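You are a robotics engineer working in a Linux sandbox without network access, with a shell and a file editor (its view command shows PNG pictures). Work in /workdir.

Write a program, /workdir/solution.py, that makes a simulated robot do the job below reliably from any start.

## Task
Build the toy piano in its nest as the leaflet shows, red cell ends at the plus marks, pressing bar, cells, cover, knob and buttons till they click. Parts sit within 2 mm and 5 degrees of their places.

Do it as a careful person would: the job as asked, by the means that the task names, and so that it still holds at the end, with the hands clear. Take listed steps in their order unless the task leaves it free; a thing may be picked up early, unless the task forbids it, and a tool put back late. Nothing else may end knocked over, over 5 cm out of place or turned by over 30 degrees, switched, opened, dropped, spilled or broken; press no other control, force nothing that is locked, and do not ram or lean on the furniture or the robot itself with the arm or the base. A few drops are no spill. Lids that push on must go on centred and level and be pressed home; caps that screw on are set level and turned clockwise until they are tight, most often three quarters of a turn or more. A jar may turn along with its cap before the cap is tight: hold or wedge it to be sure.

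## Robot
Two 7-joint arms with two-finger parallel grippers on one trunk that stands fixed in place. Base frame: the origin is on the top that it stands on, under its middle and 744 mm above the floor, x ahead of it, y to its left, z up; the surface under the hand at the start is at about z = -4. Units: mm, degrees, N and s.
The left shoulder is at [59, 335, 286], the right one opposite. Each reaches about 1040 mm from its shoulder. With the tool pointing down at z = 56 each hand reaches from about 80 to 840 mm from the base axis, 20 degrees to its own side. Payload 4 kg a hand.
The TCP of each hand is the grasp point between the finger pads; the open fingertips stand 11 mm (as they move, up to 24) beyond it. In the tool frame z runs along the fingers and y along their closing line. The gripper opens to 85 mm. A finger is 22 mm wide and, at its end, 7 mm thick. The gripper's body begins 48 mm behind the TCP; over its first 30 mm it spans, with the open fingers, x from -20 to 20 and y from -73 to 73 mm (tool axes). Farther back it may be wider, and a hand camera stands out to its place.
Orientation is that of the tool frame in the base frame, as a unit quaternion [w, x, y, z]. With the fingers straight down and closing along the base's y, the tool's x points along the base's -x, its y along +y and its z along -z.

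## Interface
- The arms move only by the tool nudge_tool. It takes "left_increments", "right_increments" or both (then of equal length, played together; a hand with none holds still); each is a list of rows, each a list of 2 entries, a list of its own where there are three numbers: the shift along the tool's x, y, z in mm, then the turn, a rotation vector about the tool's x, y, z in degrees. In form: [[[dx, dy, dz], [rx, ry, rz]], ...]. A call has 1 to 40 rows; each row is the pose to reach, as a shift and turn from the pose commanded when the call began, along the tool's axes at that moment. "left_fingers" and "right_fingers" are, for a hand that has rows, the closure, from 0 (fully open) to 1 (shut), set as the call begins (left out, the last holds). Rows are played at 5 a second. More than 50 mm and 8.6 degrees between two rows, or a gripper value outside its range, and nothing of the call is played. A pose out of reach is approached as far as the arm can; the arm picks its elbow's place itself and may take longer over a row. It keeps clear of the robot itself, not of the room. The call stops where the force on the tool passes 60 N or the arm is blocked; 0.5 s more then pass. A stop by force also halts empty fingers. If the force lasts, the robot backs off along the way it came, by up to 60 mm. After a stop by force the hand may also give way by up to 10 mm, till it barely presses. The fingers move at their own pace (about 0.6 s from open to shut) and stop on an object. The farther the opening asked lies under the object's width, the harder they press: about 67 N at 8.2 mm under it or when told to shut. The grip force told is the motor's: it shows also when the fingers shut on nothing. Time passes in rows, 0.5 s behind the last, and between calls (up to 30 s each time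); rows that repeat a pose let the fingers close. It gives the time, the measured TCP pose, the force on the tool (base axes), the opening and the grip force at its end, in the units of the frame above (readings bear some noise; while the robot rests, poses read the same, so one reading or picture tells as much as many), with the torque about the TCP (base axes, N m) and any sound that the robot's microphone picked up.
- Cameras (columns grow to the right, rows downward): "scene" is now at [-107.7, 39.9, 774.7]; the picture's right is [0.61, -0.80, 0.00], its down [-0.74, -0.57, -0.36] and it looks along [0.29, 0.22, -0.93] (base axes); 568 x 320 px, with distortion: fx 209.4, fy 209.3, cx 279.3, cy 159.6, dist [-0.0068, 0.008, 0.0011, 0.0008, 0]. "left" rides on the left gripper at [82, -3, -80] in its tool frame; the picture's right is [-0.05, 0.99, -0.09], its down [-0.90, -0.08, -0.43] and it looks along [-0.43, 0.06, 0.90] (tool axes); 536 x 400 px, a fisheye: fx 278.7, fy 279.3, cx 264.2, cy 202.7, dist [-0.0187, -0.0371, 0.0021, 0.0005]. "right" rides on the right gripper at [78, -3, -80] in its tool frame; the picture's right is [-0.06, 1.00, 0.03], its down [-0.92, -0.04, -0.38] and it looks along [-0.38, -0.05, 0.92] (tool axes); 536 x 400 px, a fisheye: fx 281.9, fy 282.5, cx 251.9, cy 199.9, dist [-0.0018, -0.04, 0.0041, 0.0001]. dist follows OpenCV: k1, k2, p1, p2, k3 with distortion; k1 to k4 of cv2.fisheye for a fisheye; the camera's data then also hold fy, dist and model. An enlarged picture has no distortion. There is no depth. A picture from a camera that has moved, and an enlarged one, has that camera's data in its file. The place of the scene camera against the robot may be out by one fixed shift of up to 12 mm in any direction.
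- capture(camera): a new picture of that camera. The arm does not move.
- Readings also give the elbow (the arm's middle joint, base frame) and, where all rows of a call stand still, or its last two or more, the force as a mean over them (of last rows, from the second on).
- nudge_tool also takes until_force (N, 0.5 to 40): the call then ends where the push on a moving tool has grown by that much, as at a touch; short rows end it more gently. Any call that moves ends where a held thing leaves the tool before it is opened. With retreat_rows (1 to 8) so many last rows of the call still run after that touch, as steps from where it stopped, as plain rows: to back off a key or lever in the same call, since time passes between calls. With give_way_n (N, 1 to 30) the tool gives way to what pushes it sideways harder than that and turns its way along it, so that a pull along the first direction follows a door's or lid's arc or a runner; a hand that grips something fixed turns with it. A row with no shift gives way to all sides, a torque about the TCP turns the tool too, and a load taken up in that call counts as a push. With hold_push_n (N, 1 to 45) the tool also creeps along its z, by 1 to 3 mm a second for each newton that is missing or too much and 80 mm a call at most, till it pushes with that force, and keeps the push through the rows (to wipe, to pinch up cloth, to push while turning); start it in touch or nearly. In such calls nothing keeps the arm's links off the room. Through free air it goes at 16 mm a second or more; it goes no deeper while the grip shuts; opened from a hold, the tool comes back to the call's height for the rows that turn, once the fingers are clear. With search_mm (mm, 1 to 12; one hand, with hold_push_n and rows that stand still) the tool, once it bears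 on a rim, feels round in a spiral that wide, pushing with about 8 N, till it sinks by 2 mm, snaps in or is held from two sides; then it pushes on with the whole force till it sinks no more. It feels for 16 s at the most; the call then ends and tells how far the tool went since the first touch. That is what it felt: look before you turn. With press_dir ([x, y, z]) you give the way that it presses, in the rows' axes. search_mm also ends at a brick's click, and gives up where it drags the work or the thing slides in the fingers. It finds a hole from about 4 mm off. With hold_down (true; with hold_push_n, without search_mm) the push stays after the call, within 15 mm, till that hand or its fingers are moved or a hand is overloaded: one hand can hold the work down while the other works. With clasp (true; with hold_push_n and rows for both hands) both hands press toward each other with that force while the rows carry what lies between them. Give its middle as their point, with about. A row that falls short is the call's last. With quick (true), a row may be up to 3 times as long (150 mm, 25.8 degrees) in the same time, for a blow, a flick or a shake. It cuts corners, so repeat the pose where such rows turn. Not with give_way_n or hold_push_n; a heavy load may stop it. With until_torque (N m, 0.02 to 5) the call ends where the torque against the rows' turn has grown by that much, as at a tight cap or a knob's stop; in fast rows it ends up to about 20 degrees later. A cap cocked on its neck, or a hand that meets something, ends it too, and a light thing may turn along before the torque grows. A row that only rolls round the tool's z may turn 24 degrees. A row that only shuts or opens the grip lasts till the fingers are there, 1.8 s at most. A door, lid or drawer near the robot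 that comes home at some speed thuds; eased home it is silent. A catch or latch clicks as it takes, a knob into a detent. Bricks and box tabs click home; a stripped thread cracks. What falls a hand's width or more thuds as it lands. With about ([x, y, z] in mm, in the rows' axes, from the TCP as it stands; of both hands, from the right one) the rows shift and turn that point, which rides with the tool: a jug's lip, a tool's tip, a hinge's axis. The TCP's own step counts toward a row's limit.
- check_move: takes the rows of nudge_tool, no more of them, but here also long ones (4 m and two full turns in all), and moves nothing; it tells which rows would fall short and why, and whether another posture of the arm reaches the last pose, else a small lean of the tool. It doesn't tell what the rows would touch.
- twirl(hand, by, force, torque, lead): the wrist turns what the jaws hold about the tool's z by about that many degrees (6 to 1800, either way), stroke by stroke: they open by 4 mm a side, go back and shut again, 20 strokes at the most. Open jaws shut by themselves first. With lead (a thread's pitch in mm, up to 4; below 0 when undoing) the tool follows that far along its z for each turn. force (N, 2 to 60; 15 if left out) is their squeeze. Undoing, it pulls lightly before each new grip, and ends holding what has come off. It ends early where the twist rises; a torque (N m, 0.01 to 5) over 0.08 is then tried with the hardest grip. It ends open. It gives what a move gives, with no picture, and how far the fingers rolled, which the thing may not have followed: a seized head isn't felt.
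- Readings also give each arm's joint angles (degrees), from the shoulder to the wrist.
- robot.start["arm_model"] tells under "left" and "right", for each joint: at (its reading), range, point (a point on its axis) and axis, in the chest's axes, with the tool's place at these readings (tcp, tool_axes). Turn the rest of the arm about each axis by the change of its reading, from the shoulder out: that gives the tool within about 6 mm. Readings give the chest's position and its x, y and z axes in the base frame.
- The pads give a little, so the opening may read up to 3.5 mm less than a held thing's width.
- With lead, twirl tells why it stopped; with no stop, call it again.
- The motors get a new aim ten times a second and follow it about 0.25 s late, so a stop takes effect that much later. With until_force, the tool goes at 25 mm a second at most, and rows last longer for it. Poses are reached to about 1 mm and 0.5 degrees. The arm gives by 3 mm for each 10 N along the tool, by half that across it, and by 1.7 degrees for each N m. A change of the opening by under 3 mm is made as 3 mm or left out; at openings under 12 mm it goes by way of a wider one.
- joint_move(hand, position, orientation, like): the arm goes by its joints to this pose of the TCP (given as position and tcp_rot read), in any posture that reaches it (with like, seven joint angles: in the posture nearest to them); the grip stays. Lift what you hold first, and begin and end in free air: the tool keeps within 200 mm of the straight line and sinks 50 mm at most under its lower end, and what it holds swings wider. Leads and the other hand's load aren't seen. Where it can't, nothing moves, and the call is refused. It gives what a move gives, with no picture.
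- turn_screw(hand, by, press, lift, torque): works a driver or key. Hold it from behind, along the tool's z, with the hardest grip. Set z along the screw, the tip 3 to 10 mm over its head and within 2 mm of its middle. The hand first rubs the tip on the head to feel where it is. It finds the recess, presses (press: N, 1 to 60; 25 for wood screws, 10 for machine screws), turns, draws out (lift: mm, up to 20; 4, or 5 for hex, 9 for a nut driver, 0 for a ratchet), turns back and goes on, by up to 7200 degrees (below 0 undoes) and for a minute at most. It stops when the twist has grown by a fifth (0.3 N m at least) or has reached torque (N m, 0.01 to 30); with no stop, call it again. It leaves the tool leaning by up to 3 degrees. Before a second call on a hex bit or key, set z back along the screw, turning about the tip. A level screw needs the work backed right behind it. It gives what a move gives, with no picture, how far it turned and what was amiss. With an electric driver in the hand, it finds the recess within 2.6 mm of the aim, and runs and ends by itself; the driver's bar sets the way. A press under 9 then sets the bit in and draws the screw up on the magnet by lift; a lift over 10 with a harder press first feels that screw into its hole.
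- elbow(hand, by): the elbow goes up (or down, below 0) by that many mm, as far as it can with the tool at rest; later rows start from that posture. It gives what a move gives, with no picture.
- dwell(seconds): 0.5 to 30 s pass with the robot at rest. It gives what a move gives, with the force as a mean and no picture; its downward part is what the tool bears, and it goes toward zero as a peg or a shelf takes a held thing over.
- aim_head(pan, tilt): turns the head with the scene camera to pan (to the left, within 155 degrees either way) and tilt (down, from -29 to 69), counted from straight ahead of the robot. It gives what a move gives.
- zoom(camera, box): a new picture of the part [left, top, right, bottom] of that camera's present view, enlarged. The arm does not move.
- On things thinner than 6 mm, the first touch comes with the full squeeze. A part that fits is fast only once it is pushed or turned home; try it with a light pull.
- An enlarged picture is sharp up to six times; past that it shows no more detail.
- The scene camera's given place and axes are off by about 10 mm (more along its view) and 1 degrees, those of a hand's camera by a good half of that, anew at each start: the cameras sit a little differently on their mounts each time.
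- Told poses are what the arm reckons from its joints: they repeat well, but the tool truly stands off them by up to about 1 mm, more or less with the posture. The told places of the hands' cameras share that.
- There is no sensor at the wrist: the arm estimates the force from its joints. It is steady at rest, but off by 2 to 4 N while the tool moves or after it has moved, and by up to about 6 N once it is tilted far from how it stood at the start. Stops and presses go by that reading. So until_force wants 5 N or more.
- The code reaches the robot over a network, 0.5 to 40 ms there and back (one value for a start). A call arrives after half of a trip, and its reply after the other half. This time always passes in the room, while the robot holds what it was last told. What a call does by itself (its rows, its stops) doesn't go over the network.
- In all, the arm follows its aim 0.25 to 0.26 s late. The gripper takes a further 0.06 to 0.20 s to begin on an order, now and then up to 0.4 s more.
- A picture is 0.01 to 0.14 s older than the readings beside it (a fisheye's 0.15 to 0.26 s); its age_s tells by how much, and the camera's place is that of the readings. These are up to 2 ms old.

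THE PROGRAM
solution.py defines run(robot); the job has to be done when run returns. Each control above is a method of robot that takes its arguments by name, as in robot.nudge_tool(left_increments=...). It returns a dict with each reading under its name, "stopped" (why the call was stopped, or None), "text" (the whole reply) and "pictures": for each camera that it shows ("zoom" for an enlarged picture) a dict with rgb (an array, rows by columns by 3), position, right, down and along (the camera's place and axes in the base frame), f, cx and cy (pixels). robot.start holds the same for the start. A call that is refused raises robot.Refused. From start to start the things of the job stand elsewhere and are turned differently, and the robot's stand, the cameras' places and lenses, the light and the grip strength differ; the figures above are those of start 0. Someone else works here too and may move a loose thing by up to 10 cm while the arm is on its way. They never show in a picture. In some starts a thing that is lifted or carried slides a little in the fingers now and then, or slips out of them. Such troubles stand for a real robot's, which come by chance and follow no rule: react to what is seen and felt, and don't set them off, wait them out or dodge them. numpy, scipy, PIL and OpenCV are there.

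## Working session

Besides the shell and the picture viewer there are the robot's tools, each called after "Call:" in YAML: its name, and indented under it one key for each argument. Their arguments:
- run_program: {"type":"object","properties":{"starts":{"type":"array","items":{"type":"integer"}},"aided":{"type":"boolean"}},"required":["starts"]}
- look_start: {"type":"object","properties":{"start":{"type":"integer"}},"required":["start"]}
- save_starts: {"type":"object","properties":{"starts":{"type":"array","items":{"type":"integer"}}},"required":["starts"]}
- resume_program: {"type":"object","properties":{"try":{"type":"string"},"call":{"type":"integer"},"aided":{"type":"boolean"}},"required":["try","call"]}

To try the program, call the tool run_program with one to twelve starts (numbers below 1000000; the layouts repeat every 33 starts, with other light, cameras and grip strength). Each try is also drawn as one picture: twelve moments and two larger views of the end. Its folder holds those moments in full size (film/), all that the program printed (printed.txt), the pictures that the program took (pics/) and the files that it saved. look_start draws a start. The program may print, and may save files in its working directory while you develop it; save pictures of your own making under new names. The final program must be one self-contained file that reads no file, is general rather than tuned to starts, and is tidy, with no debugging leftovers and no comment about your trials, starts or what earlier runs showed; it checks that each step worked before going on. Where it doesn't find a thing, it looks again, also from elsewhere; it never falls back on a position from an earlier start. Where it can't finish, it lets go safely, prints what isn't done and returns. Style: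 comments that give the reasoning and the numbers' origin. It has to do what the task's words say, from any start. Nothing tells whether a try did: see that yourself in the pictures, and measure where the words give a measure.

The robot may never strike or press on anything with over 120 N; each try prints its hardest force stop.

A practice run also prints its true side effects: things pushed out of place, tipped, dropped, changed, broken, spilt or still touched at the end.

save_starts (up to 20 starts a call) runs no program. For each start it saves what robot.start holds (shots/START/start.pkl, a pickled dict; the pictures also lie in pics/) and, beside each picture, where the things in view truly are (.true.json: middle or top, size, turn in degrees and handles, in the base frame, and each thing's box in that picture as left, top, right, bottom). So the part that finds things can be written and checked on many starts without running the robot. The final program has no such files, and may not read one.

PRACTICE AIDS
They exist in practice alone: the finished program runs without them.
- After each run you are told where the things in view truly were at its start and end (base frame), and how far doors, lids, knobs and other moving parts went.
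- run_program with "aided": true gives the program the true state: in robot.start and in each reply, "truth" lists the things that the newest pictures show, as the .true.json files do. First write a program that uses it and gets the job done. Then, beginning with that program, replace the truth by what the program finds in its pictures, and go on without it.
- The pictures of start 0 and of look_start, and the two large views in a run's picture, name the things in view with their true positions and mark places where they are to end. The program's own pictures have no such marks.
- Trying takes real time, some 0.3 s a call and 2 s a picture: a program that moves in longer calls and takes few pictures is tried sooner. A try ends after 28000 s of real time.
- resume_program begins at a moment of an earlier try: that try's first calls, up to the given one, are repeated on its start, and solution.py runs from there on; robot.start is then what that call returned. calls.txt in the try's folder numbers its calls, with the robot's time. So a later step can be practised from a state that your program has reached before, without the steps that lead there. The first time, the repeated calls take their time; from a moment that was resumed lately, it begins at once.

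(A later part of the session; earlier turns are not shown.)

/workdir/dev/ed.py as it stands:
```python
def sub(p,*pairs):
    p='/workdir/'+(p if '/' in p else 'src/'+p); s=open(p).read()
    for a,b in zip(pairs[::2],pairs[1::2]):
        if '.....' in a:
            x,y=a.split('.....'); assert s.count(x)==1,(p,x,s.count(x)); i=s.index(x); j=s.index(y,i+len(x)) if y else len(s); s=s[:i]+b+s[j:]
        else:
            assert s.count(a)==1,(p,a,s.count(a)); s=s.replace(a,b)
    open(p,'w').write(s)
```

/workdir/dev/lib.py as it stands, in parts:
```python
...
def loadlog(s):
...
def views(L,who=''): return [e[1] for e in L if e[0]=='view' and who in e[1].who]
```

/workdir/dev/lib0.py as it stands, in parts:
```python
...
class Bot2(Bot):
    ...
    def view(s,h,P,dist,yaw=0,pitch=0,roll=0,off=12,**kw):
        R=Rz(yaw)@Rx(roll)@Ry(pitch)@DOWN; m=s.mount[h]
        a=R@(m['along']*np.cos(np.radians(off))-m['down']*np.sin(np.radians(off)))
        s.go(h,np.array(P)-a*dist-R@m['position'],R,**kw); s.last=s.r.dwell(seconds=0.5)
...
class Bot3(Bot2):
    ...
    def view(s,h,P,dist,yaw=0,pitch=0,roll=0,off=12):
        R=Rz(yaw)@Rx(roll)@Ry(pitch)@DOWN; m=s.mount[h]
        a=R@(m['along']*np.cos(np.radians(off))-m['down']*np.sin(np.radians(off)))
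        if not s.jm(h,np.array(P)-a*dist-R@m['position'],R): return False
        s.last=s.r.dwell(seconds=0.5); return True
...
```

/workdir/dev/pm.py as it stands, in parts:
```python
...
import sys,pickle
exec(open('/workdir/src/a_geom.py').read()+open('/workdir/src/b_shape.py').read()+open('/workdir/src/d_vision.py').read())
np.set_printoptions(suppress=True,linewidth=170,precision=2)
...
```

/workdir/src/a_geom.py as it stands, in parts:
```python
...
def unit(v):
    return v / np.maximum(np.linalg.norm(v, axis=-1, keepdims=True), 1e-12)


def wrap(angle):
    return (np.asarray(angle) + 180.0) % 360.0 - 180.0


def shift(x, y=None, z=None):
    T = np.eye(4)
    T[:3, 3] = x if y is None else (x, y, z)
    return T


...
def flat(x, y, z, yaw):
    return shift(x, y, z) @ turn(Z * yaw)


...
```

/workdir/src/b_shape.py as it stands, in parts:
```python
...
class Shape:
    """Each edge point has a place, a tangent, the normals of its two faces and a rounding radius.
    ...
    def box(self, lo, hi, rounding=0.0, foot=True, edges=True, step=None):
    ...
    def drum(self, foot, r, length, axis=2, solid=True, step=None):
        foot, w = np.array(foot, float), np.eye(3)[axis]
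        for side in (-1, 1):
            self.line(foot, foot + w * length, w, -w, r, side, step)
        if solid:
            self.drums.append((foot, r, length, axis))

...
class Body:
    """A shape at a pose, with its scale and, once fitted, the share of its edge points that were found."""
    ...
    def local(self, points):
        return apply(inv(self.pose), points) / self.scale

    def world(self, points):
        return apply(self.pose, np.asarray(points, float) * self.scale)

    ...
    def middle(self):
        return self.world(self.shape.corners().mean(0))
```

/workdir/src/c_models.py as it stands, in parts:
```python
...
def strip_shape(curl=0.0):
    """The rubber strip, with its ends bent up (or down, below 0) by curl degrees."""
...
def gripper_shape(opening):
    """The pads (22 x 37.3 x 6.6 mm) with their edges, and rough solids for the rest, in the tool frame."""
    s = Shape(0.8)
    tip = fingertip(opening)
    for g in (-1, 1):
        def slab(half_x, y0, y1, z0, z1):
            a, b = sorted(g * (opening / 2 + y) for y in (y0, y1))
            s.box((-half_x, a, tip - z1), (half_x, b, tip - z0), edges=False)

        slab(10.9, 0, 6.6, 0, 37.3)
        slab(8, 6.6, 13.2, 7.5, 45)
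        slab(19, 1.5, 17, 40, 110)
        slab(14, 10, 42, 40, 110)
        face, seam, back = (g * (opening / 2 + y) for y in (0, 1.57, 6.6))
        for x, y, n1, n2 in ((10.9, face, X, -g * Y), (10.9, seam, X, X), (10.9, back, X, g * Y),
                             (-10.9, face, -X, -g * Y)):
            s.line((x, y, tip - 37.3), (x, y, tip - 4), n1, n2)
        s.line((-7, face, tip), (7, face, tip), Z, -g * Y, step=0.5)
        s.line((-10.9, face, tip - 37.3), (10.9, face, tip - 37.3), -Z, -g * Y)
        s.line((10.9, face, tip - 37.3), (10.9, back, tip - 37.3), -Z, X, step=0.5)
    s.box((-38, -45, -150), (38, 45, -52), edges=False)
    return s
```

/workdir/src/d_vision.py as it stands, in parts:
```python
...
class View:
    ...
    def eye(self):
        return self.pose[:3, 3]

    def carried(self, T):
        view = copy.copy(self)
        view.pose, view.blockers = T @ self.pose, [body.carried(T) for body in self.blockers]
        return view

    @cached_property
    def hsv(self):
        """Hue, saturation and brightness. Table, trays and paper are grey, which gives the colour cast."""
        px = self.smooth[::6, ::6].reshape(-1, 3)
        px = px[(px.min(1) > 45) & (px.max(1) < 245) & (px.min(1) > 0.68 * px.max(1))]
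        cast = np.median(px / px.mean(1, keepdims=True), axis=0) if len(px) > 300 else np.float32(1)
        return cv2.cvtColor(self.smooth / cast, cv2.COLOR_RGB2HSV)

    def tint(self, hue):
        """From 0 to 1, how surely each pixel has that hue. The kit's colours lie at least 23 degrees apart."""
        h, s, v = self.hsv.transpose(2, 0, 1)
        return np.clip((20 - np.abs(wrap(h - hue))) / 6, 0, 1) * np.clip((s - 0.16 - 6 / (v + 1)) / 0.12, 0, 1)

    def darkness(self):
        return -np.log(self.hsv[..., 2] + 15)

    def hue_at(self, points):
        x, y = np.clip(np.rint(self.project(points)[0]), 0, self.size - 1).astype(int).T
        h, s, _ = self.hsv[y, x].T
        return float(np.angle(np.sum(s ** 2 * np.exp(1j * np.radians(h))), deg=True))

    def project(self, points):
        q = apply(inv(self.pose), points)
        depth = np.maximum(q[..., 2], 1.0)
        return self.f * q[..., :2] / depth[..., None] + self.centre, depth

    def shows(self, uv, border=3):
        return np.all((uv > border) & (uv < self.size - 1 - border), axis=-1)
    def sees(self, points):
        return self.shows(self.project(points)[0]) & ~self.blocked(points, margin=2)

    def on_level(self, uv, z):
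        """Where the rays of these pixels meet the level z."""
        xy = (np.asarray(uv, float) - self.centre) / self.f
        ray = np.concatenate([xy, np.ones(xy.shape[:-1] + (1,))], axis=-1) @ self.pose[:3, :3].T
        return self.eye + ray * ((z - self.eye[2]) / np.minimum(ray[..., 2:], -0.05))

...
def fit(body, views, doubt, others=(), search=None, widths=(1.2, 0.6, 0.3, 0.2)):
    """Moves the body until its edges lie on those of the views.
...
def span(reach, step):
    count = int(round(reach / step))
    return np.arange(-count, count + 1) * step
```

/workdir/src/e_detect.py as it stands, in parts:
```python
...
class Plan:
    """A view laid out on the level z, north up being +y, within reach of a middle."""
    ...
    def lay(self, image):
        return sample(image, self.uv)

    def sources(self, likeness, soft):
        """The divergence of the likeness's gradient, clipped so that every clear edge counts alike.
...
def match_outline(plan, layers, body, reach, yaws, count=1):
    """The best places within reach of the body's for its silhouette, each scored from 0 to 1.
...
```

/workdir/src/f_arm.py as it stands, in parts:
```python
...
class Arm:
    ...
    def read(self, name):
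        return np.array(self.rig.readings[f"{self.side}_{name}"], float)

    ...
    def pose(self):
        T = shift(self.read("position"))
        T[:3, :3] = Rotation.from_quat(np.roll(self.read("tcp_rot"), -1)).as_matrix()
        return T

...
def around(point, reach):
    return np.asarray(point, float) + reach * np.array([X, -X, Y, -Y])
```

```bash
cd /workdir && cat > src/i_find.py <<'E'
# ---------------------------------------------------------------------------
# Spotting the parts in a picture of the table.
# ---------------------------------------------------------------------------
def colouring(kind, hue):
    """The kind's colours (a hue, "dark" or "light"), each with the solids that have it."""
    solids = kind.shape.solids()
    if kind is CELL:
        red, black = Shape(), Shape()
        red.drum((7.9, 0, 0), 7.13, 16.1, axis=0)
        black.drum((-25.2, 0, 0), 7.13, 33.1, axis=0)
        return [(HUES["red"], red.solids()), ("dark", black.solids())]
    if kind is SPEAKER:
        # Its wall is as grey as the table; only the top is dark.
        return [("dark", [solids[0][16:]])]
    return [({BOARD: 140, STRIP: "dark", BAR: "dark", COVER: "light"}.get(kind, hue), solids)]


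def outlines(view, kind, hue, table, scale, middle, reach):
    """Places within reach of the middle where that kind's silhouette fits the colours of the view."""
    level = table + kind.rest
    size = np.ptp(kind.shape.corners(), axis=0)
    plan = Plan(view, level + kind.top / 2, middle, reach + size.max() / 2, 2 if size.max() > 80 else 1.2)
    colours = colouring(kind, hue)
    if isinstance(colours[0][0], str):
        extent = np.array(plan.valid.shape[::-1]) * plan.cell
        places, leeway, count = [plan.origin + extent / 2], extent.max() / 2, 8
    else:
        patches = (plan.lay(view.tint(colours[0][0])) > 0.5) & plan.valid
        _, _, stats, middles = cv2.connectedComponentsWithStats(patches.astype(np.uint8))
        share = stats[:, cv2.CC_STAT_AREA] * plan.cell ** 2 / (size[0] * size[1])
        places, leeway, count = plan.origin + middles[(share > 0.15) & (share < 3)] * plan.cell, min(0.7 * size.max(), 75), 1
    if len(places) == 0:
        return []
    layers = [(plan.sources(view.darkness() * (1 if colour == "dark" else -1), 0.06) if isinstance(colour, str)
               else plan.sources(view.tint(colour), 0.08), solids) for colour, solids in colours]
    # From one turn to the next, the far end moves by about 4 mm.
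    yaws = [0] if kind.repeat == ROUND else np.arange(0, kind.repeat, 500 / size.max())
    found = [body for place in places
             for body in match_outline(plan, layers, Body(kind.shape, shift(*place, level), scale), leeway, yaws, count)]
    return found + [replace(body, pose=body.pose @ flat(0, 2, 0, 180)) for body in found if kind is COVER]


def purity(view, kind, hue, body):
    """From 0 to 1, how far the body's silhouette has the kind's colours and a band around it has not."""
    px = view.f / view.project(body.middle)[1]
    result = 1.0
    for colour, solids in colouring(kind, hue):
        mask = np.zeros(view.rgb.shape[:2], np.uint8)
        for corners in solids:
            cv2.fillConvexPoly(mask, cv2.convexHull(np.rint(view.project(body.world(corners))[0]).astype(np.int32)), 1)
        depth, distance = (cv2.distanceTransform(m, cv2.DIST_L2, 3) / px for m in (mask, 1 - mask))
        inside, band = (depth > 2) & view.open, (distance > 2.5) & (distance < 5) & view.open
        if inside.sum() < 8 or band.sum() < 8:
            return 0.0
        if isinstance(colour, str):
            shade = view.darkness() * (1 if colour == "dark" else -1)
            result *= np.mean(shade[band] < np.percentile(shade[inside], 30) - 0.1) * np.mean(view.chroma()[inside] < 0.5)
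        else:
            tint = view.tint(colour)
            result *= tint[inside].mean() * max(0.0, 1 - 2 * tint[band].mean())
    return float(result)


def best_fit(kind, body, views, doubt, others=(), **options):
    """Like fit; for the limp strip, with the bend that suits it best."""
    if kind is not STRIP:
        return fit(body, views, doubt, others, **options)
    fits = {}
    for curls in (range(-30, 16, 5), None):
        best = max(fits, key=lambda curl: fits[curl].score, default=0)
        for curl in curls or (best - 2, best - 1, best + 1, best + 2):
            fits[curl] = fit(replace(body, shape=strip_shape(curl)), views, doubt, others, **options)
    return max(fits.values(), key=lambda found: found.score)


def pinned_down(kind, body, view, leeway, others=(), depths=(0,)):
    """The body fitted to one view, from a place good to leeway mm across the line of sight.

    Its distance stays one of the depths tried, and its scale takes up the rest.
    """
    size = np.linalg.norm(np.ptp(kind.shape.corners(), axis=0))
    swing = 0 if kind.repeat == ROUND else min(np.degrees(2 * leeway / size), 9)
    lean = min(600 / size, 10)
    fits = []
    for depth in depths:
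        start = replace(body.carried(shift(unit(view.eye - body.middle) * depth)),
                        pivot=shift(kind.shape.corners().mean(0) * body.scale))
        fits.append(fit(start, [view], (5, 5, 0, lean * (kind is not CELL), lean, swing, 0.03), others,
                        search=(span(leeway, 1), span(leeway, 1), 0, 0, 0, np.unique(swing * span(1, 0.25)), 0),
                        widths=(1.2, 0.8, 0.5, 0.3, 0.2)))
    return max(fits, key=lambda found: found.score)


def spot(view, kind, hue, table, scale, middle, reach):
    """The things in the view that look like that kind in that hue; true ones score 0.4 or more."""
    found = []
    for rough in outlines(view, kind, hue, table, scale, middle, reach):
        if rough.score > 0.25 and view.sees(rough.middle[None])[0]:
            body = pinned_down(kind, rough, view, 3)
            score = body.score * min(rough.score / 0.65, 1) * purity(view, kind, hue, body)
            if score > 0.2:
                found.append(replace(body, score=score, scale=scale, hue=view.hue_at(around(body.middle, 3))))
    return found


E
python - <<'E'
exec(open('/workdir/dev/ed.py').read())
sub('d_vision.py','    def tint(self, hue):.....    def darkness','''    @cached_property
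    def open(self):
        """The pixels that no blocker covers."""
        covered = np.zeros(self.rgb.shape[:2], np.uint8)
        for body in self.blockers:
            for corners in body.shape.solids():
                uv, depth = self.project(body.world(corners))
                if depth.min() > 1:
                    cv2.fillConvexPoly(covered, cv2.convexHull(np.rint(uv).astype(np.int32)), 1)
        return covered == 0

    def chroma(self):
        """From 0 to 1, how surely each pixel is coloured; in the dark, grain alone gives some saturation."""
        return np.clip((self.hsv[..., 1] - 0.15 - 8 / (self.hsv[..., 2] + 1)) / 0.12, 0, 1)

    def tint(self, hue):
        """From 0 to 1, how surely each pixel has that hue. The kit's colours lie at least 23 degrees apart."""
        return np.clip((20 - np.abs(wrap(self.hsv[..., 0] - hue))) / 6, 0, 1) * self.chroma()

''')
sub('c_models.py','''        slab(19, 1.5, 17, 40, 110)
        slab(14, 10, 42, 40, 110)
''','''        slab(19, 1.5, 17, 40, 100)
        slab(14, 10, 42, 40, 100)
''','s.box((-38, -45, -150), (38, 45, -52), edges=False)','''s.box((-20, -32, -100), (20, 32, -55), edges=False)
    s.box((-38, -45, -95), (38, 45, -75), edges=False)''')
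E
cat > dev/t2.py <<'E'
exec(open('/workdir/dev/lib.py').read())
for s in map(int,sys.argv[1:]):
    L=loadlog(s); V=views(L); B=[e[1] for e in L if e[0]=='base'][0]; tz=B.pose[2,3]-10.6
    T={(t['name'],tuple(t['centre'])):t for e in L if e[0]=='view' for t in e[2]}.values()
    for kind,hues in ((BOARD,[0]),(STRIP,[0]),(BAR,[0]),(KEY,HUES.values()),(SPEAKER,[0]),(CELL,[0]),(COVER,[0]),(BUTTON,(3,50,129)),(KNOB,(268,))):
        t0=time.time(); good=[];bad=[]
        for v in V[9:17]:
            for b in v.blockers: b.pivot=np.eye(4); b.shape=gripper_shape(85)
            for b in [b for h in hues for b in spot(v,kind,h,tz,B.scale,v.on_level(v.centre-(0,60),tz),260)]:
                d=[b.middle-t['centre'] for t in T if t['name'].endswith(kind.name)]
                d=min(d,key=np.linalg.norm) if d else b.middle; e=np.linalg.norm(d[:2])
                (good if e<15 else bad).append('%.2f'%(b.score)+('/%d'%e if e<15 else str(B.local(b.middle)[:2].round().astype(int))))
        print(s,kind.name,'%.1fs'%((time.time()-t0)/8),'GOOD',' '.join(sorted(good)[:14]),' BAD',' '.join(sorted(bad)[::-1][:12 if kind is BUTTON else 5]))
E
python dev/t2.py 24 16 1
```

```text
24 contact board 0.2s GOOD 0.23/1 0.36/1 0.37/1 0.46/1 0.58/1  BAD 
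24 dome strip 0.4s GOOD 0.56/2 0.62/6  BAD 0.47[ 20 165] 0.43[-35 164] 0.43[ 11 216] 0.40[  1 213] 0.38[ 36 219]
24 key bar 0.5s GOOD 0.57/2 0.58/1 0.61/2  BAD 0.70[355 -62] 0.65[321 -56] 0.64[-13 168] 0.61[ 15 168] 0.61[  0 163]
24 key 1.1s GOOD 0.34/1 0.35/1 0.40/0 0.43/0 0.45/1 0.49/1 0.54/0 0.55/0 0.58/0 0.61/1 0.66/2 0.68/1 0.72/1 0.73/1  BAD 0.21[ 93 538]
24 speaker 0.1s GOOD 0.28/1 0.60/0 0.72/2  BAD 0.30[-119  420] 0.30[ 382 -260] 0.23[ 378 -273]
24 cell 0.2s GOOD 0.40/2 0.42/1 0.46/2 0.52/2 0.59/2 0.66/2 0.69/1 0.69/3 0.73/0  BAD 
24 cover 1.1s GOOD 0.25/7 0.33/12 0.40/11 0.43/2 0.71/1 0.95/1  BAD 0.32[ 360 -126] 0.31[ 378 -131] 0.31[ 324 -120] 0.28[ 381 -130] 0.26[ 374 -130]
24 button 0.2s GOOD   BAD 0.89[356 100] 0.89[201 134] 0.84[256 177] 0.83[255 177] 0.79[354  98] 0.77[267  91] 0.74[202 131] 0.73[375 197] 0.71[266  89] 0.69[501  43] 0.68[256 176] 0.61[269  90]
24 knob 0.0s GOOD   BAD 0.91[449 148]
16 contact board 0.2s GOOD 0.32/0 0.32/0 0.38/2  BAD 
16 dome strip 0.4s GOOD 0.31/1 0.37/1 0.37/3 0.41/2  BAD 0.34[ 22 174] 0.30[ 20 224] 0.29[ 19 222] 0.28[-11 225] 0.27[ -8 223]
16 key bar 0.5s GOOD 0.45/2 0.47/1 0.54/5  BAD 0.39[  0 170] 0.38[-19 221] 0.37[ 10 174] 0.37[ -9 175] 0.36[ 28 223]
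16 key 0.8s GOOD 0.23/4 0.33/3 0.36/2 0.37/1 0.38/0 0.41/1 0.41/4 0.42/4 0.48/2 0.51/2 0.51/4 0.54/3 0.56/1 0.59/3  BAD 0.25[146 -26] 0.25[146 -26]
16 speaker 0.1s GOOD 0.21/8 0.53/2  BAD 0.25[385 106] 0.22[  84 -132] 0.21[-217  404]
16 cell 0.2s GOOD 0.34/1 0.42/0 0.57/1 0.62/3  BAD 
16 cover 1.1s GOOD 0.22/12 0.27/10 0.27/14 0.32/13 0.38/5 0.70/0  BAD 0.27[ 19 156] 0.24[ 326 -156] 0.23[ 270 -157] 0.20[309 157]
16 button 0.2s GOOD   BAD 0.88[182 153] 0.87[412  98] 0.82[219 151] 0.78[185 152] 0.70[307 149] 0.69[416 100] 0.63[222 150] 0.58[320  -6] 0.50[309 147] 0.46[321 -11] 0.46[166   4] 0.42[192 157]
16 knob 0.0s GOOD   BAD 0.97[326 193] 0.59[328 191]
1 contact board 0.1s GOOD   BAD 
1 dome strip 0.4s GOOD 0.37/9 0.60/5  BAD 0.55[-44 160] 0.46[-72 160] 0.46[ -3 160] 0.44[-88 160] 0.38[ 297 -135]
1 key bar 0.5s GOOD 0.42/6 0.55/1  BAD 0.80[-37 161] 0.72[-59 161] 0.71[-15 161] 0.68[-78 161] 0.64[-100  161]
1 key 1.0s GOOD 0.23/1 0.30/0 0.30/1 0.30/2 0.32/1 0.39/2 0.42/1 0.50/0 0.53/1 0.57/0 0.57/1 0.62/3 0.74/0 0.78/1  BAD 0.21[  95 -111]
1 speaker 0.1s GOOD 0.26/1  BAD 0.36[327 111] 0.36[169  82] 0.28[167  75] 0.23[-106  224]
1 cell 0.2s GOOD 0.34/2 0.34/3 0.51/5 0.52/3 0.57/4 0.71/0 0.75/2 0.93/1  BAD 
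1 cover 1.0s GOOD 0.22/8 0.43/3 0.44/5 0.50/2 0.70/2  BAD 0.27[363 -67] 0.25[300 -70] 0.24[367 -62] 0.23[358 -68] 0.23[302 -69]
1 button 0.1s GOOD   BAD 0.90[204 113] 0.84[267 119] 0.82[268 118] 0.69[449  28] 0.69[272 118] 0.59[326  88] 0.54[270 150] 0.53[208 113] 0.52[156  58] 0.51[269 122] 0.49[449  26] 0.48[271 148]
1 knob 0.0s GOOD   BAD 0.83[349 193] 0.70[354 195] 0.60[350 198] 0.58[347 195]
```

```bash
cd /workdir && ls . src dev runs && wc -l src/*.py dev/*.py && cat build.sh
```

```text
.:
__pycache__
build.sh
dev
pics
runs
shots
solution.py
src
start0
v

dev:
b0.pkl
b34.pkl
base1.pkl
base2.pkl
base3.pkl
base4.pkl
cc.pkl
cover.pkl
cover2.pkl
ed.py
g1.py
g2.py
g3.py
g4.py
g5.py
g6.py
hooks.py
lib.py
lib0.py
mont.py
nests.pkl
parts.pkl
pm.py
scales.npy
show.py
t1.py
t2.py
tr.py
tr2.py
tri.py
x1.py

runs:
002_start0
004_start2
005_start2
007_start2
008_start34
008_start67
009_start1
009_start16
009_start24

src:
a_geom.py
b_shape.py
c_models.py
d_vision.py
e_detect.py
f_arm.py
g_setup.py
h_kit.py
i_find.py
    75 src/a_geom.py
   145 src/b_shape.py
   224 src/c_models.py
   230 src/d_vision.py
    68 src/e_detect.py
   313 src/f_arm.py
   139 src/g_setup.py
    65 src/h_kit.py
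   105 src/i_find.py
     8 dev/ed.py
    10 dev/g1.py
    17 dev/g2.py
    19 dev/g3.py
    39 dev/g4.py
    21 dev/g5.py
     7 dev/g6.py
    55 dev/hooks.py
    36 dev/lib.py
   117 dev/lib0.py
    12 dev/mont.py
   174 dev/pm.py
    15 dev/show.py
    11 dev/t1.py
    13 dev/t2.py
    14 dev/tr.py
    16 dev/tr2.py
    46 dev/tri.py
    33 dev/x1.py
  2027 total
#!/bin/sh
# usage: build.sh [extra files]   (no extras = final program)
cd /workdir; cat src/*.py "$@" > solution.py; python -m py_compile solution.py && wc -l solution.py
```

```bash
cd /workdir && cat src/a_geom.py src/b_shape.py src/c_models.py
```

```text
import copy
import itertools
from contextlib import suppress
from dataclasses import dataclass, field, replace
from functools import cache, cached_property

import cv2
import numpy as np
from scipy.optimize import least_squares, linear_sum_assignment
from scipy.spatial.transform import Rotation

# ---------------------------------------------------------------------------
# Poses. A pose is a 4 x 4 matrix in mm; angles are in degrees.
# ---------------------------------------------------------------------------
X, Y, Z = np.eye(3)


def unit(v):
    return v / np.maximum(np.linalg.norm(v, axis=-1, keepdims=True), 1e-12)


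def wrap(angle):
    return (np.asarray(angle) + 180.0) % 360.0 - 180.0


def shift(x, y=None, z=None):
    T = np.eye(4)
    T[:3, 3] = x if y is None else (x, y, z)
    return T


def turn(rotvec):
    T = np.eye(4)
    T[:3, :3] = cv2.Rodrigues(np.radians(np.asarray(rotvec, float)))[0]
    return T


def inv(T):
    U = np.eye(4)
    U[:3, :3] = T[:3, :3].T
    U[:3, 3] = -T[:3, :3].T @ T[:3, 3]
    return U


def apply(T, points):
    return np.asarray(points, float) @ T[:3, :3].T + T[:3, 3]


def rotvec(T):
    return Rotation.from_matrix(T[:3, :3]).as_rotvec(degrees=True)


def yaw_of(T):
    return float(np.degrees(np.arctan2(T[1, 0], T[0, 0])))


def tilt_of(T):
    return float(np.degrees(np.arccos(np.clip(T[2, 2], -1, 1))))


def flat(x, y, z, yaw):
    return shift(x, y, z) @ turn(Z * yaw)


def gap(A, B):
    """Distance and angle between two poses."""
    return np.linalg.norm(A[:3, 3] - B[:3, 3]), np.linalg.norm(rotvec(inv(A) @ B))


def blend(A, B, t):
    T = A @ turn(rotvec(inv(A) @ B) * t)
    T[:3, 3] = A[:3, 3] * (1 - t) + B[:3, 3] * t
    return T


# ---------------------------------------------------------------------------
# Wire models: points along the edges of a thing, and the solids that hide them.
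# ---------------------------------------------------------------------------
class Shape:
    """Each edge point has a place, a tangent, the normals of its two faces and a rounding radius.

    Opposite normals mark the axis of a cylinder, whose outline depends on the eye.
    """

    def __init__(self, step=1.5):
        self.step = step
        self.rows = np.zeros((0, 14))
        self.boxes = []
        self.drums = []
        self.bounds = None

    def add(self, place, tangent, n1, n2, radius=0.0, side=0.0):
        columns = [np.broadcast_to(np.asarray(a, float), place.shape) for a in (place, tangent, n1, n2)]
        self.rows = np.vstack([self.rows, np.hstack(columns + [np.tile([radius, side], (len(place), 1))])])

    def line(self, a, b, n1=Z, n2=Z, radius=0.0, side=0.0, step=None):
        a, b = np.array(a, float), np.array(b, float)
        count = max(1, int(np.linalg.norm(b - a) / (step or self.step) + 0.37))
        t = (np.arange(count)[:, None] + 0.5) / count
        self.add(a + t * (b - a), unit(b - a), n1, n2, radius, side)

    def circle(self, centre, r, slope1=90, slope2=90, axis=2, rounding=0.0, arc=(0, 360)):
        """A face's slope is its normal's angle: 0 outward, 90 along the axis, 180 inward."""
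        w, u, v = np.roll(np.eye(3), -axis, axis=0)
        count = max(8, int(np.radians(arc[1] - arc[0]) * r / self.step + 0.37))
        t = np.radians(arc[0] + (arc[1] - arc[0]) * (np.arange(count)[:, None] + 0.5) / count)
        out = u * np.cos(t) + v * np.sin(t)
        n1, n2 = (out * np.cos(a) + w * np.sin(a) for a in np.radians([slope1, slope2]))
        self.add(np.array(centre, float) + r * out, np.cross(w, out), n1, n2, rounding)

    def outline(self, corners):
        for a, b in zip(corners, corners[1:] + corners[:1]):
            self.line(a, b, step=0.8)

    def box(self, lo, hi, rounding=0.0, foot=True, edges=True, step=None):
        ends = np.array([lo, hi], float)
        self.boxes.append((ends[0] + 0.3 * rounding, ends[1] - 0.3 * rounding))
        if not edges:
            return
        for k, a, b in itertools.product(range(3), (0, 1), (0, 1)):
            i, j = (k + 1) % 3, (k + 2) % 3
            n1, n2 = np.eye(3)[i] * (2 * a - 1), np.eye(3)[j] * (2 * b - 1)
            if (n1 + n2)[2] < 0 and not foot:
                continue
            edge = ends.copy()
            edge[:, i], edge[:, j] = ends[a, i], ends[b, j]
            edge[:, k] += (rounding, -rounding)
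            self.line(*edge, n1, n2, rounding, step=step)

    def drum(self, foot, r, length, axis=2, solid=True, step=None):
        foot, w = np.array(foot, float), np.eye(3)[axis]
        for side in (-1, 1):
            self.line(foot, foot + w * length, w, -w, r, side, step)
        if solid:
            self.drums.append((foot, r, length, axis))

    def pin(self, x, y, z0, z1, r, tip_r, cone):
        """A peg with a conical tip."""
        self.drum((x, y, z0), r, z1 - z0 - cone, step=1.0)
        self.circle((x, y, z1), tip_r, 90, 30)

    def solids(self):
        """For each solid, points whose hull it is."""
        found = [np.array(list(itertools.product(*zip(lo, hi)))) for lo, hi in self.boxes]
        t = np.linspace(0, 2 * np.pi, 16, endpoint=False)[:, None]
        for foot, r, length, axis in self.drums:
            w, u, v = np.roll(np.eye(3), -axis, axis=0)
            ring = foot + r * (u * np.cos(t) + v * np.sin(t))
            found.append(np.vstack([ring, ring + w * length]))
        return found

    def corners(self):
        """The corners of the box around all solids."""
        if self.bounds is None:
            points = np.vstack(self.solids())
            self.bounds = np.array(list(itertools.product(*zip(points.min(0), points.max(0)))))
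        return self.bounds

    def seen_from(self, eye):
        """The points as they show from there, whether a face shows there, and whether they are outline."""
        place, tangent, n1, n2 = (self.rows[:, i:i + 3] for i in (0, 3, 6, 9))
        radius, side = self.rows[:, 12:13], self.rows[:, 13]
        core = place - radius * (n1 + n2)
        ray = eye - core
        ray -= tangent * np.sum(ray * tangent, axis=1, keepdims=True)
        front1, front2 = (np.sum(ray * n, axis=1) > radius[:, 0] for n in (n1, n2))
        across = np.cross(tangent, unit(ray))
        across *= np.where(side != 0, side, np.sign(np.sum(across * (n1 + n2), axis=1)))[:, None]
        lean = np.minimum(radius / np.linalg.norm(ray, axis=1, keepdims=True), 1.0)
        across = across * np.sqrt(1 - lean ** 2) + unit(ray) * lean
        outline = (side != 0) | (front1 != front2)
        points = core + radius * np.where(outline[:, None], across, unit(n1 + n2))
        return points, np.where(side != 0, lean[:, 0] < 1, front1 | front2), outline

    def hides(self, points, eye, margin=-0.15):
        """Whether the solids, grown by the margin, lie between the points and the eye."""
        ray = eye - points
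        ray[np.abs(ray) < 1e-9] = 1e-9
        hidden = np.zeros(len(points), bool)
        for lo, hi in self.boxes:
            a, b = (lo - margin - points) / ray, (hi + margin - points) / ray
            hidden |= np.maximum(np.minimum(a, b).max(1), 0) < np.minimum(np.maximum(a, b).min(1), 1)
        for foot, r, length, axis in self.drums:
            rest = [k for k in range(3) if k != axis]
            p, d = (points - foot)[:, rest], ray[:, rest]
            dd = np.sum(d * d, axis=1)
            middle = -np.sum(p * d, axis=1) / dd
            half = np.sqrt(np.maximum(middle ** 2 - (np.sum(p * p, axis=1) - (r + margin) ** 2) / dd, 0))
            a = (foot[axis] - margin - points[:, axis]) / ray[:, axis]
            b = (foot[axis] + length + margin - points[:, axis]) / ray[:, axis]
            enter = np.maximum(np.maximum(np.minimum(a, b), middle - half), 0)
            hidden |= enter < np.minimum(np.minimum(np.maximum(a, b), middle + half), 1)
        return hidden


@dataclass
class Body:
    """A shape at a pose, with its scale and, once fitted, the share of its edge points that were found."""
    shape: Shape
    pose: np.ndarray
    scale: float = 1.0
    score: float = 0.0
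    count: int = 0
    pivot: np.ndarray = field(default_factory=lambda: np.eye(4))    # the axes along which a fit moves it
    hue: float = 0.0

    def local(self, points):
        return apply(inv(self.pose), points) / self.scale

    def world(self, points):
        return apply(self.pose, np.asarray(points, float) * self.scale)

    def carried(self, T):
        return replace(self, pose=T @ self.pose)

    @property
    def middle(self):
        return self.world(self.shape.corners().mean(0))


# ---------------------------------------------------------------------------
# The kit, measured from enlarged pictures at scale 1 (key pitch 28 mm). All its parts
# share one scale. Base frame: origin on the floor under the middle of the row of key
# pins, x to the player's right, y away from the player.
# ---------------------------------------------------------------------------
KEY_X = (np.arange(8) - 3.5) * 28.0
CELL_X = (-36.0, 18.0, 72.0)
SOCKET_X = (-40.0, 0.0, 40.0)
MARK_X, MARK_Y = 17.2, 60.0     # polarity marks, from the middle of their cell's place
FLOOR_HEIGHT = 10.6             # the base's floor above the table


@cache
def base_shape():
    s = Shape()

    def blade(x, y, w, length, top):
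        s.box((x - w, y - length, 0), (x + w, y + length, top - 2), edges=False)
        s.line((x, y - length, top), (x, y + length, top))
        for a in (-1, 1):
            s.line((x + a * w, y - length, 0), (x + a * w, y + length, 0), X * a, -Z)
            for b in (-1, 1):
                s.line((x + a * w, y + b * length, 0), (x + a * w, y + b * length, top - 2), X * a, Y * b)

    s.box((-108, -5.9, 0), (108, 5.9, 12.8), step=3)
    for x in KEY_X:
        s.pin(x, 0, 12.8, 25.05, 1.97, 1, 1.8)
    for x in np.arange(-112, 113, 28):
        blade(x, -45, 0.6, 4, 19.7)
    for x in (-100, -56, 0, 56, 100):
        s.box((x - 1.9, -82, 0), (x + 1.9, -62, 2.05))
    for g in (-1, 1):
        s.pin(g * 56, -72, 2, 12.65, 1.97, 1, 1.8)
        for x, y, r, shoulder, tip in ((116, 0, 5, 25.6, 33.1), (118, -26, 4, 14.85, 22.05),
                                       (118, 66, 4, 14.85, 22.05)):
            s.drum((g * x, y, 0), r, shoulder)
            s.circle((g * x, y, shoulder), r, 90, 0)
            s.pin(g * x, y, shoulder, tip, 1.97, 1, 2)
    for x in (-63, -9, 45, 99):
        blade(x, 41, 1, 5, 16.1)
    for middle, g in itertools.product(CELL_X, (-1, 1)):
        x = middle + g * 18
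        s.box((x - 2, 33.4, 0), (x + 2, 48.6, 3.8))
        s.box((x - 2, 31.35, 0), (x + 2, 33.4, 12.1))
        s.box((x - 2, 48.6, 0), (x + 2, 50.65, 12.1))
        # Only the stroke that plus and minus share: which is which is read from their colour.
        s.outline([(middle + g * MARK_X + a * 4.9, MARK_Y + b, 0) for a, b in ((1, 1), (-1, 1), (-1, -1), (1, -1))])
    s.circle((-96, 39, 6), 22.8, 90, 0)
    s.circle((-96, 39, 6), 21.3, 90, 180)
    s.circle((-96, 39, 0), 22.8, -90, 0)
    for lo, hi in (((-128, -99), (-125.3, 75)), ((125.3, -99), (128, 75)),
                   ((-128, -99), (128, -96.6)), ((-128, 72.6), (128, 75))):
        s.box(lo + (0,), hi + (16.2,), edges=False)
    s.box((-136, -108, -10), (136, 84, -0.3), edges=False)
    s.box((-147, -120, -10), (147, 95, -5), edges=False)
    return s


def board_shape():
    s = Shape(1.0)
    s.box((-112.9, -11, 0), (112.9, 11, 1.6), step=3)
    for x in KEY_X:
        s.circle((x, 0, 1.6), 5)
    for x in (-56, 56):
        s.circle((x, 0, 1.6), 2.3, 90, 180)
    return s


@cache
def strip_shape(curl=0.0):
    """The rubber strip, with its ends bent up (or down, below 0) by curl degrees."""
    s = Shape(1.0)
    s.box((-110, -8, 0), (110, 8, 2.8), step=2.5)
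    s.boxes.clear()
    for x in KEY_X:
        s.circle((x, 0, 8.8), 4.8, 90, 10)
        s.circle((x, 0, 2.8), 6.0, -90, 10)
    for x in (-56, 56):
        s.circle((x, 0, 2.8), 2.35, 90, 180)
    # Under its own weight a beam's slope grows fastest near the middle and levels off outward.
    along = np.linspace(-110, 110, 221)
    slope = np.radians(curl) * np.sign(along) * (1 - (1 - np.abs(along) / 110) ** 3)
    line = np.cumsum(np.column_stack([np.cos(slope), 0 * slope, np.sin(slope)]), axis=0)
    line = (line + line[::-1] * (-1, 1, 1)) / 2
    line -= line[110]

    def bent(points):
        angle = np.interp(points[:, 0], along, slope)
        spin = Rotation.from_rotvec(-angle[:, None] * Y)
        middle = np.column_stack([np.interp(points[:, 0], along, c) for c in line.T])
        return middle + spin.apply(points * (0, 1, 1)), spin

    s.rows[:, :3], spin = bent(s.rows[:, :3])
    for i in (3, 6, 9):
        s.rows[:, i:i + 3] = spin.apply(s.rows[:, i:i + 3])
    for p in bent(np.outer(np.arange(-100, 101, 20), X))[0]:
        s.box(p + (-10, -8, 1), p + (10, 8, 1.4), edges=False)
    s.drums += [(p, 4.3, 7.3, 2) for p in bent(np.outer(KEY_X, X))[0]]
    return s


def key_shape():
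    """Origin under the pin hole; the body lies toward -y."""
    s = Shape(1.0)
    s.box((-12.9, -95, 0), (12.9, -39, 14), 2.0, step=1.5)
    s.box((-4.05, -41, 0), (4.05, -9, 13.75), 0.45)
    s.box((-3.1, -10, 0), (3.1, -3, 8))
    s.step = 0.6
    s.drum((0, 0, 0), 5.95, 8)
    s.circle((0, 0, 8), 5.95, 90, 0, arc=(-55, 235))
    s.circle((0, 0, 0), 5.95, -90, 0, arc=(-55, 235))
    s.circle((0, 0, 8), 2.35, 90, 180)
    return s


def bar_shape():
    s = Shape(0.6)
    s.box((-122, -7, 0), (122, 7, 8), 1.2, step=1.5)
    for x in (-116, 116):
        s.circle((x, 0, 8), 2.2, 90, 180)
    return s


def speaker_shape():
    s = Shape(1.0)
    s.drum((0, 0, 0), 19.8, 12)
    s.circle((0, 0, 0), 19.8, -90, 0)
    s.circle((0, 0, 12), 19.8, 90, 0)
    return s


def cell_shape():
    """Origin in the middle, the red end toward +x."""
    s = Shape(0.8)
    s.drum((-25.2, 0, 0), 7.13, 49.2, axis=0)
    s.circle((-25.2, 0, 0), 7.13, -90, 0, axis=0, rounding=0.4)
    s.circle((24, 0, 0), 7.13, 90, 0, axis=0, rounding=0.4)
    s.circle((7.9, 0, 0), 7.13, 0, 0, axis=0)
    return s


def cap_shape(r, shoulder, top_r, height):
    """A button or the knob: a drum with a chamfered top."""
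    s = Shape(0.7)
    s.drum((0, 0, 0), r, shoulder)
    s.drums.append((np.zeros(3), top_r, height, 2))
    s.circle((0, 0, 0), r, -90, 0)
    s.circle((0, 0, shoulder), r, 40, 0)
    s.circle((0, 0, height), top_r, 40, 90)
    return s


def cover_shape():
    """Origin on the top face."""
    s = Shape(1.2)
    s.box((-127.4, -55, -22), (127.4, 57, 0), edges=False)
    s.line((-127, -55, 0), (127, -55, 0), Z, -Y, step=3)
    for g in (-1, 1):
        s.line((g * 127.4, -55, 0), (g * 127.4, 46, 0), Z, X * g, step=3)
    for r, count in ((0, 1), (7, 6), (14, 12), (21, 18)):
        for a in np.arange(count) * 2 * np.pi / count:
            s.circle((-91.2 + r * np.cos(a), 16 + r * np.sin(a), 0), 1.65)
    for i in range(7):
        a = np.radians(200 - 37 * i)
        s.circle((94 + 19 * np.cos(a), 8 + 19 * np.sin(a), 0), 0.78 + 0.25 * i)
    s.box((-45, 5, -3), (45, 13.6, 24), edges=False)
    for x in SOCKET_X:
        s.circle((x, -33, 6), 11.85, 90, 0)
        s.circle((x, -33, 6), 10.35, 90, 180)
    s.pin(94, 8, 0, 9, 2.9, 1.95, 2)
    s.circle((94, 8, 0), 2.9, -90, 0)
    return s


def on_panel(x, y):
    """Where the leaflet's picture "from above" shows a point of the base, from the middle of the sheet's foot."""
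    return np.array([100.2 + 0.389 * x, 56.5 + 0.389 * y, 0])


def leaflet_shape():
    """That picture's outlines, and the sheet's nearest corner, in the plane of the sheet."""
    s = Shape(1.0)
    s.outline([on_panel(x, y) for x, y in ((-128, -100), (128, -100), (128, 76), (-128, 76))])
    s.line(on_panel(-128, -36), on_panel(128, -36))
    for x in np.arange(-112, 113, 28):
        s.line(on_panel(x, -94), on_panel(x, -42))
    for x, y, r in [(x, -14, 4.2) for x in SOCKET_X] + [(94, 27, 5)]:
        s.circle(on_panel(x, y), r)
    s.line((0, 7, 0), (209.5, 7, 0), step=2)
    s.line((209.5, 7, 0), (209.5, 100, 0), step=2)
    s.box((-210, 0, -3), (210, 305, -1), edges=False)
    return s


def fingertip(opening):
    """How far the tips stand beyond the TCP: the pads swing on links 57.5 mm long."""
    return np.sqrt(57.49 ** 2 - (opening / 2 - 5.6) ** 2) - 33.0


def gripper_shape(opening):
    """The pads (22 x 37.3 x 6.6 mm) with their edges, and rough solids for the rest, in the tool frame."""
    s = Shape(0.8)
    tip = fingertip(opening)
    for g in (-1, 1):
        def slab(half_x, y0, y1, z0, z1):
            a, b = sorted(g * (opening / 2 + y) for y in (y0, y1))
            s.box((-half_x, a, tip - z1), (half_x, b, tip - z0), edges=False)

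        slab(10.9, 0, 6.6, 0, 37.3)
        slab(8, 6.6, 13.2, 7.5, 45)
        slab(19, 1.5, 17, 40, 100)
        slab(14, 10, 42, 40, 100)
        face, seam, back = (g * (opening / 2 + y) for y in (0, 1.57, 6.6))
        for x, y, n1, n2 in ((10.9, face, X, -g * Y), (10.9, seam, X, X), (10.9, back, X, g * Y),
                             (-10.9, face, -X, -g * Y)):
            s.line((x, y, tip - 37.3), (x, y, tip - 4), n1, n2)
        s.line((-7, face, tip), (7, face, tip), Z, -g * Y, step=0.5)
        s.line((-10.9, face, tip - 37.3), (10.9, face, tip - 37.3), -Z, -g * Y)
        s.line((10.9, face, tip - 37.3), (10.9, back, tip - 37.3), -Z, X, step=0.5)
    s.box((-20, -32, -100), (20, 32, -55), edges=False)
    s.box((-38, -45, -95), (38, 45, -75), edges=False)
    return s
```

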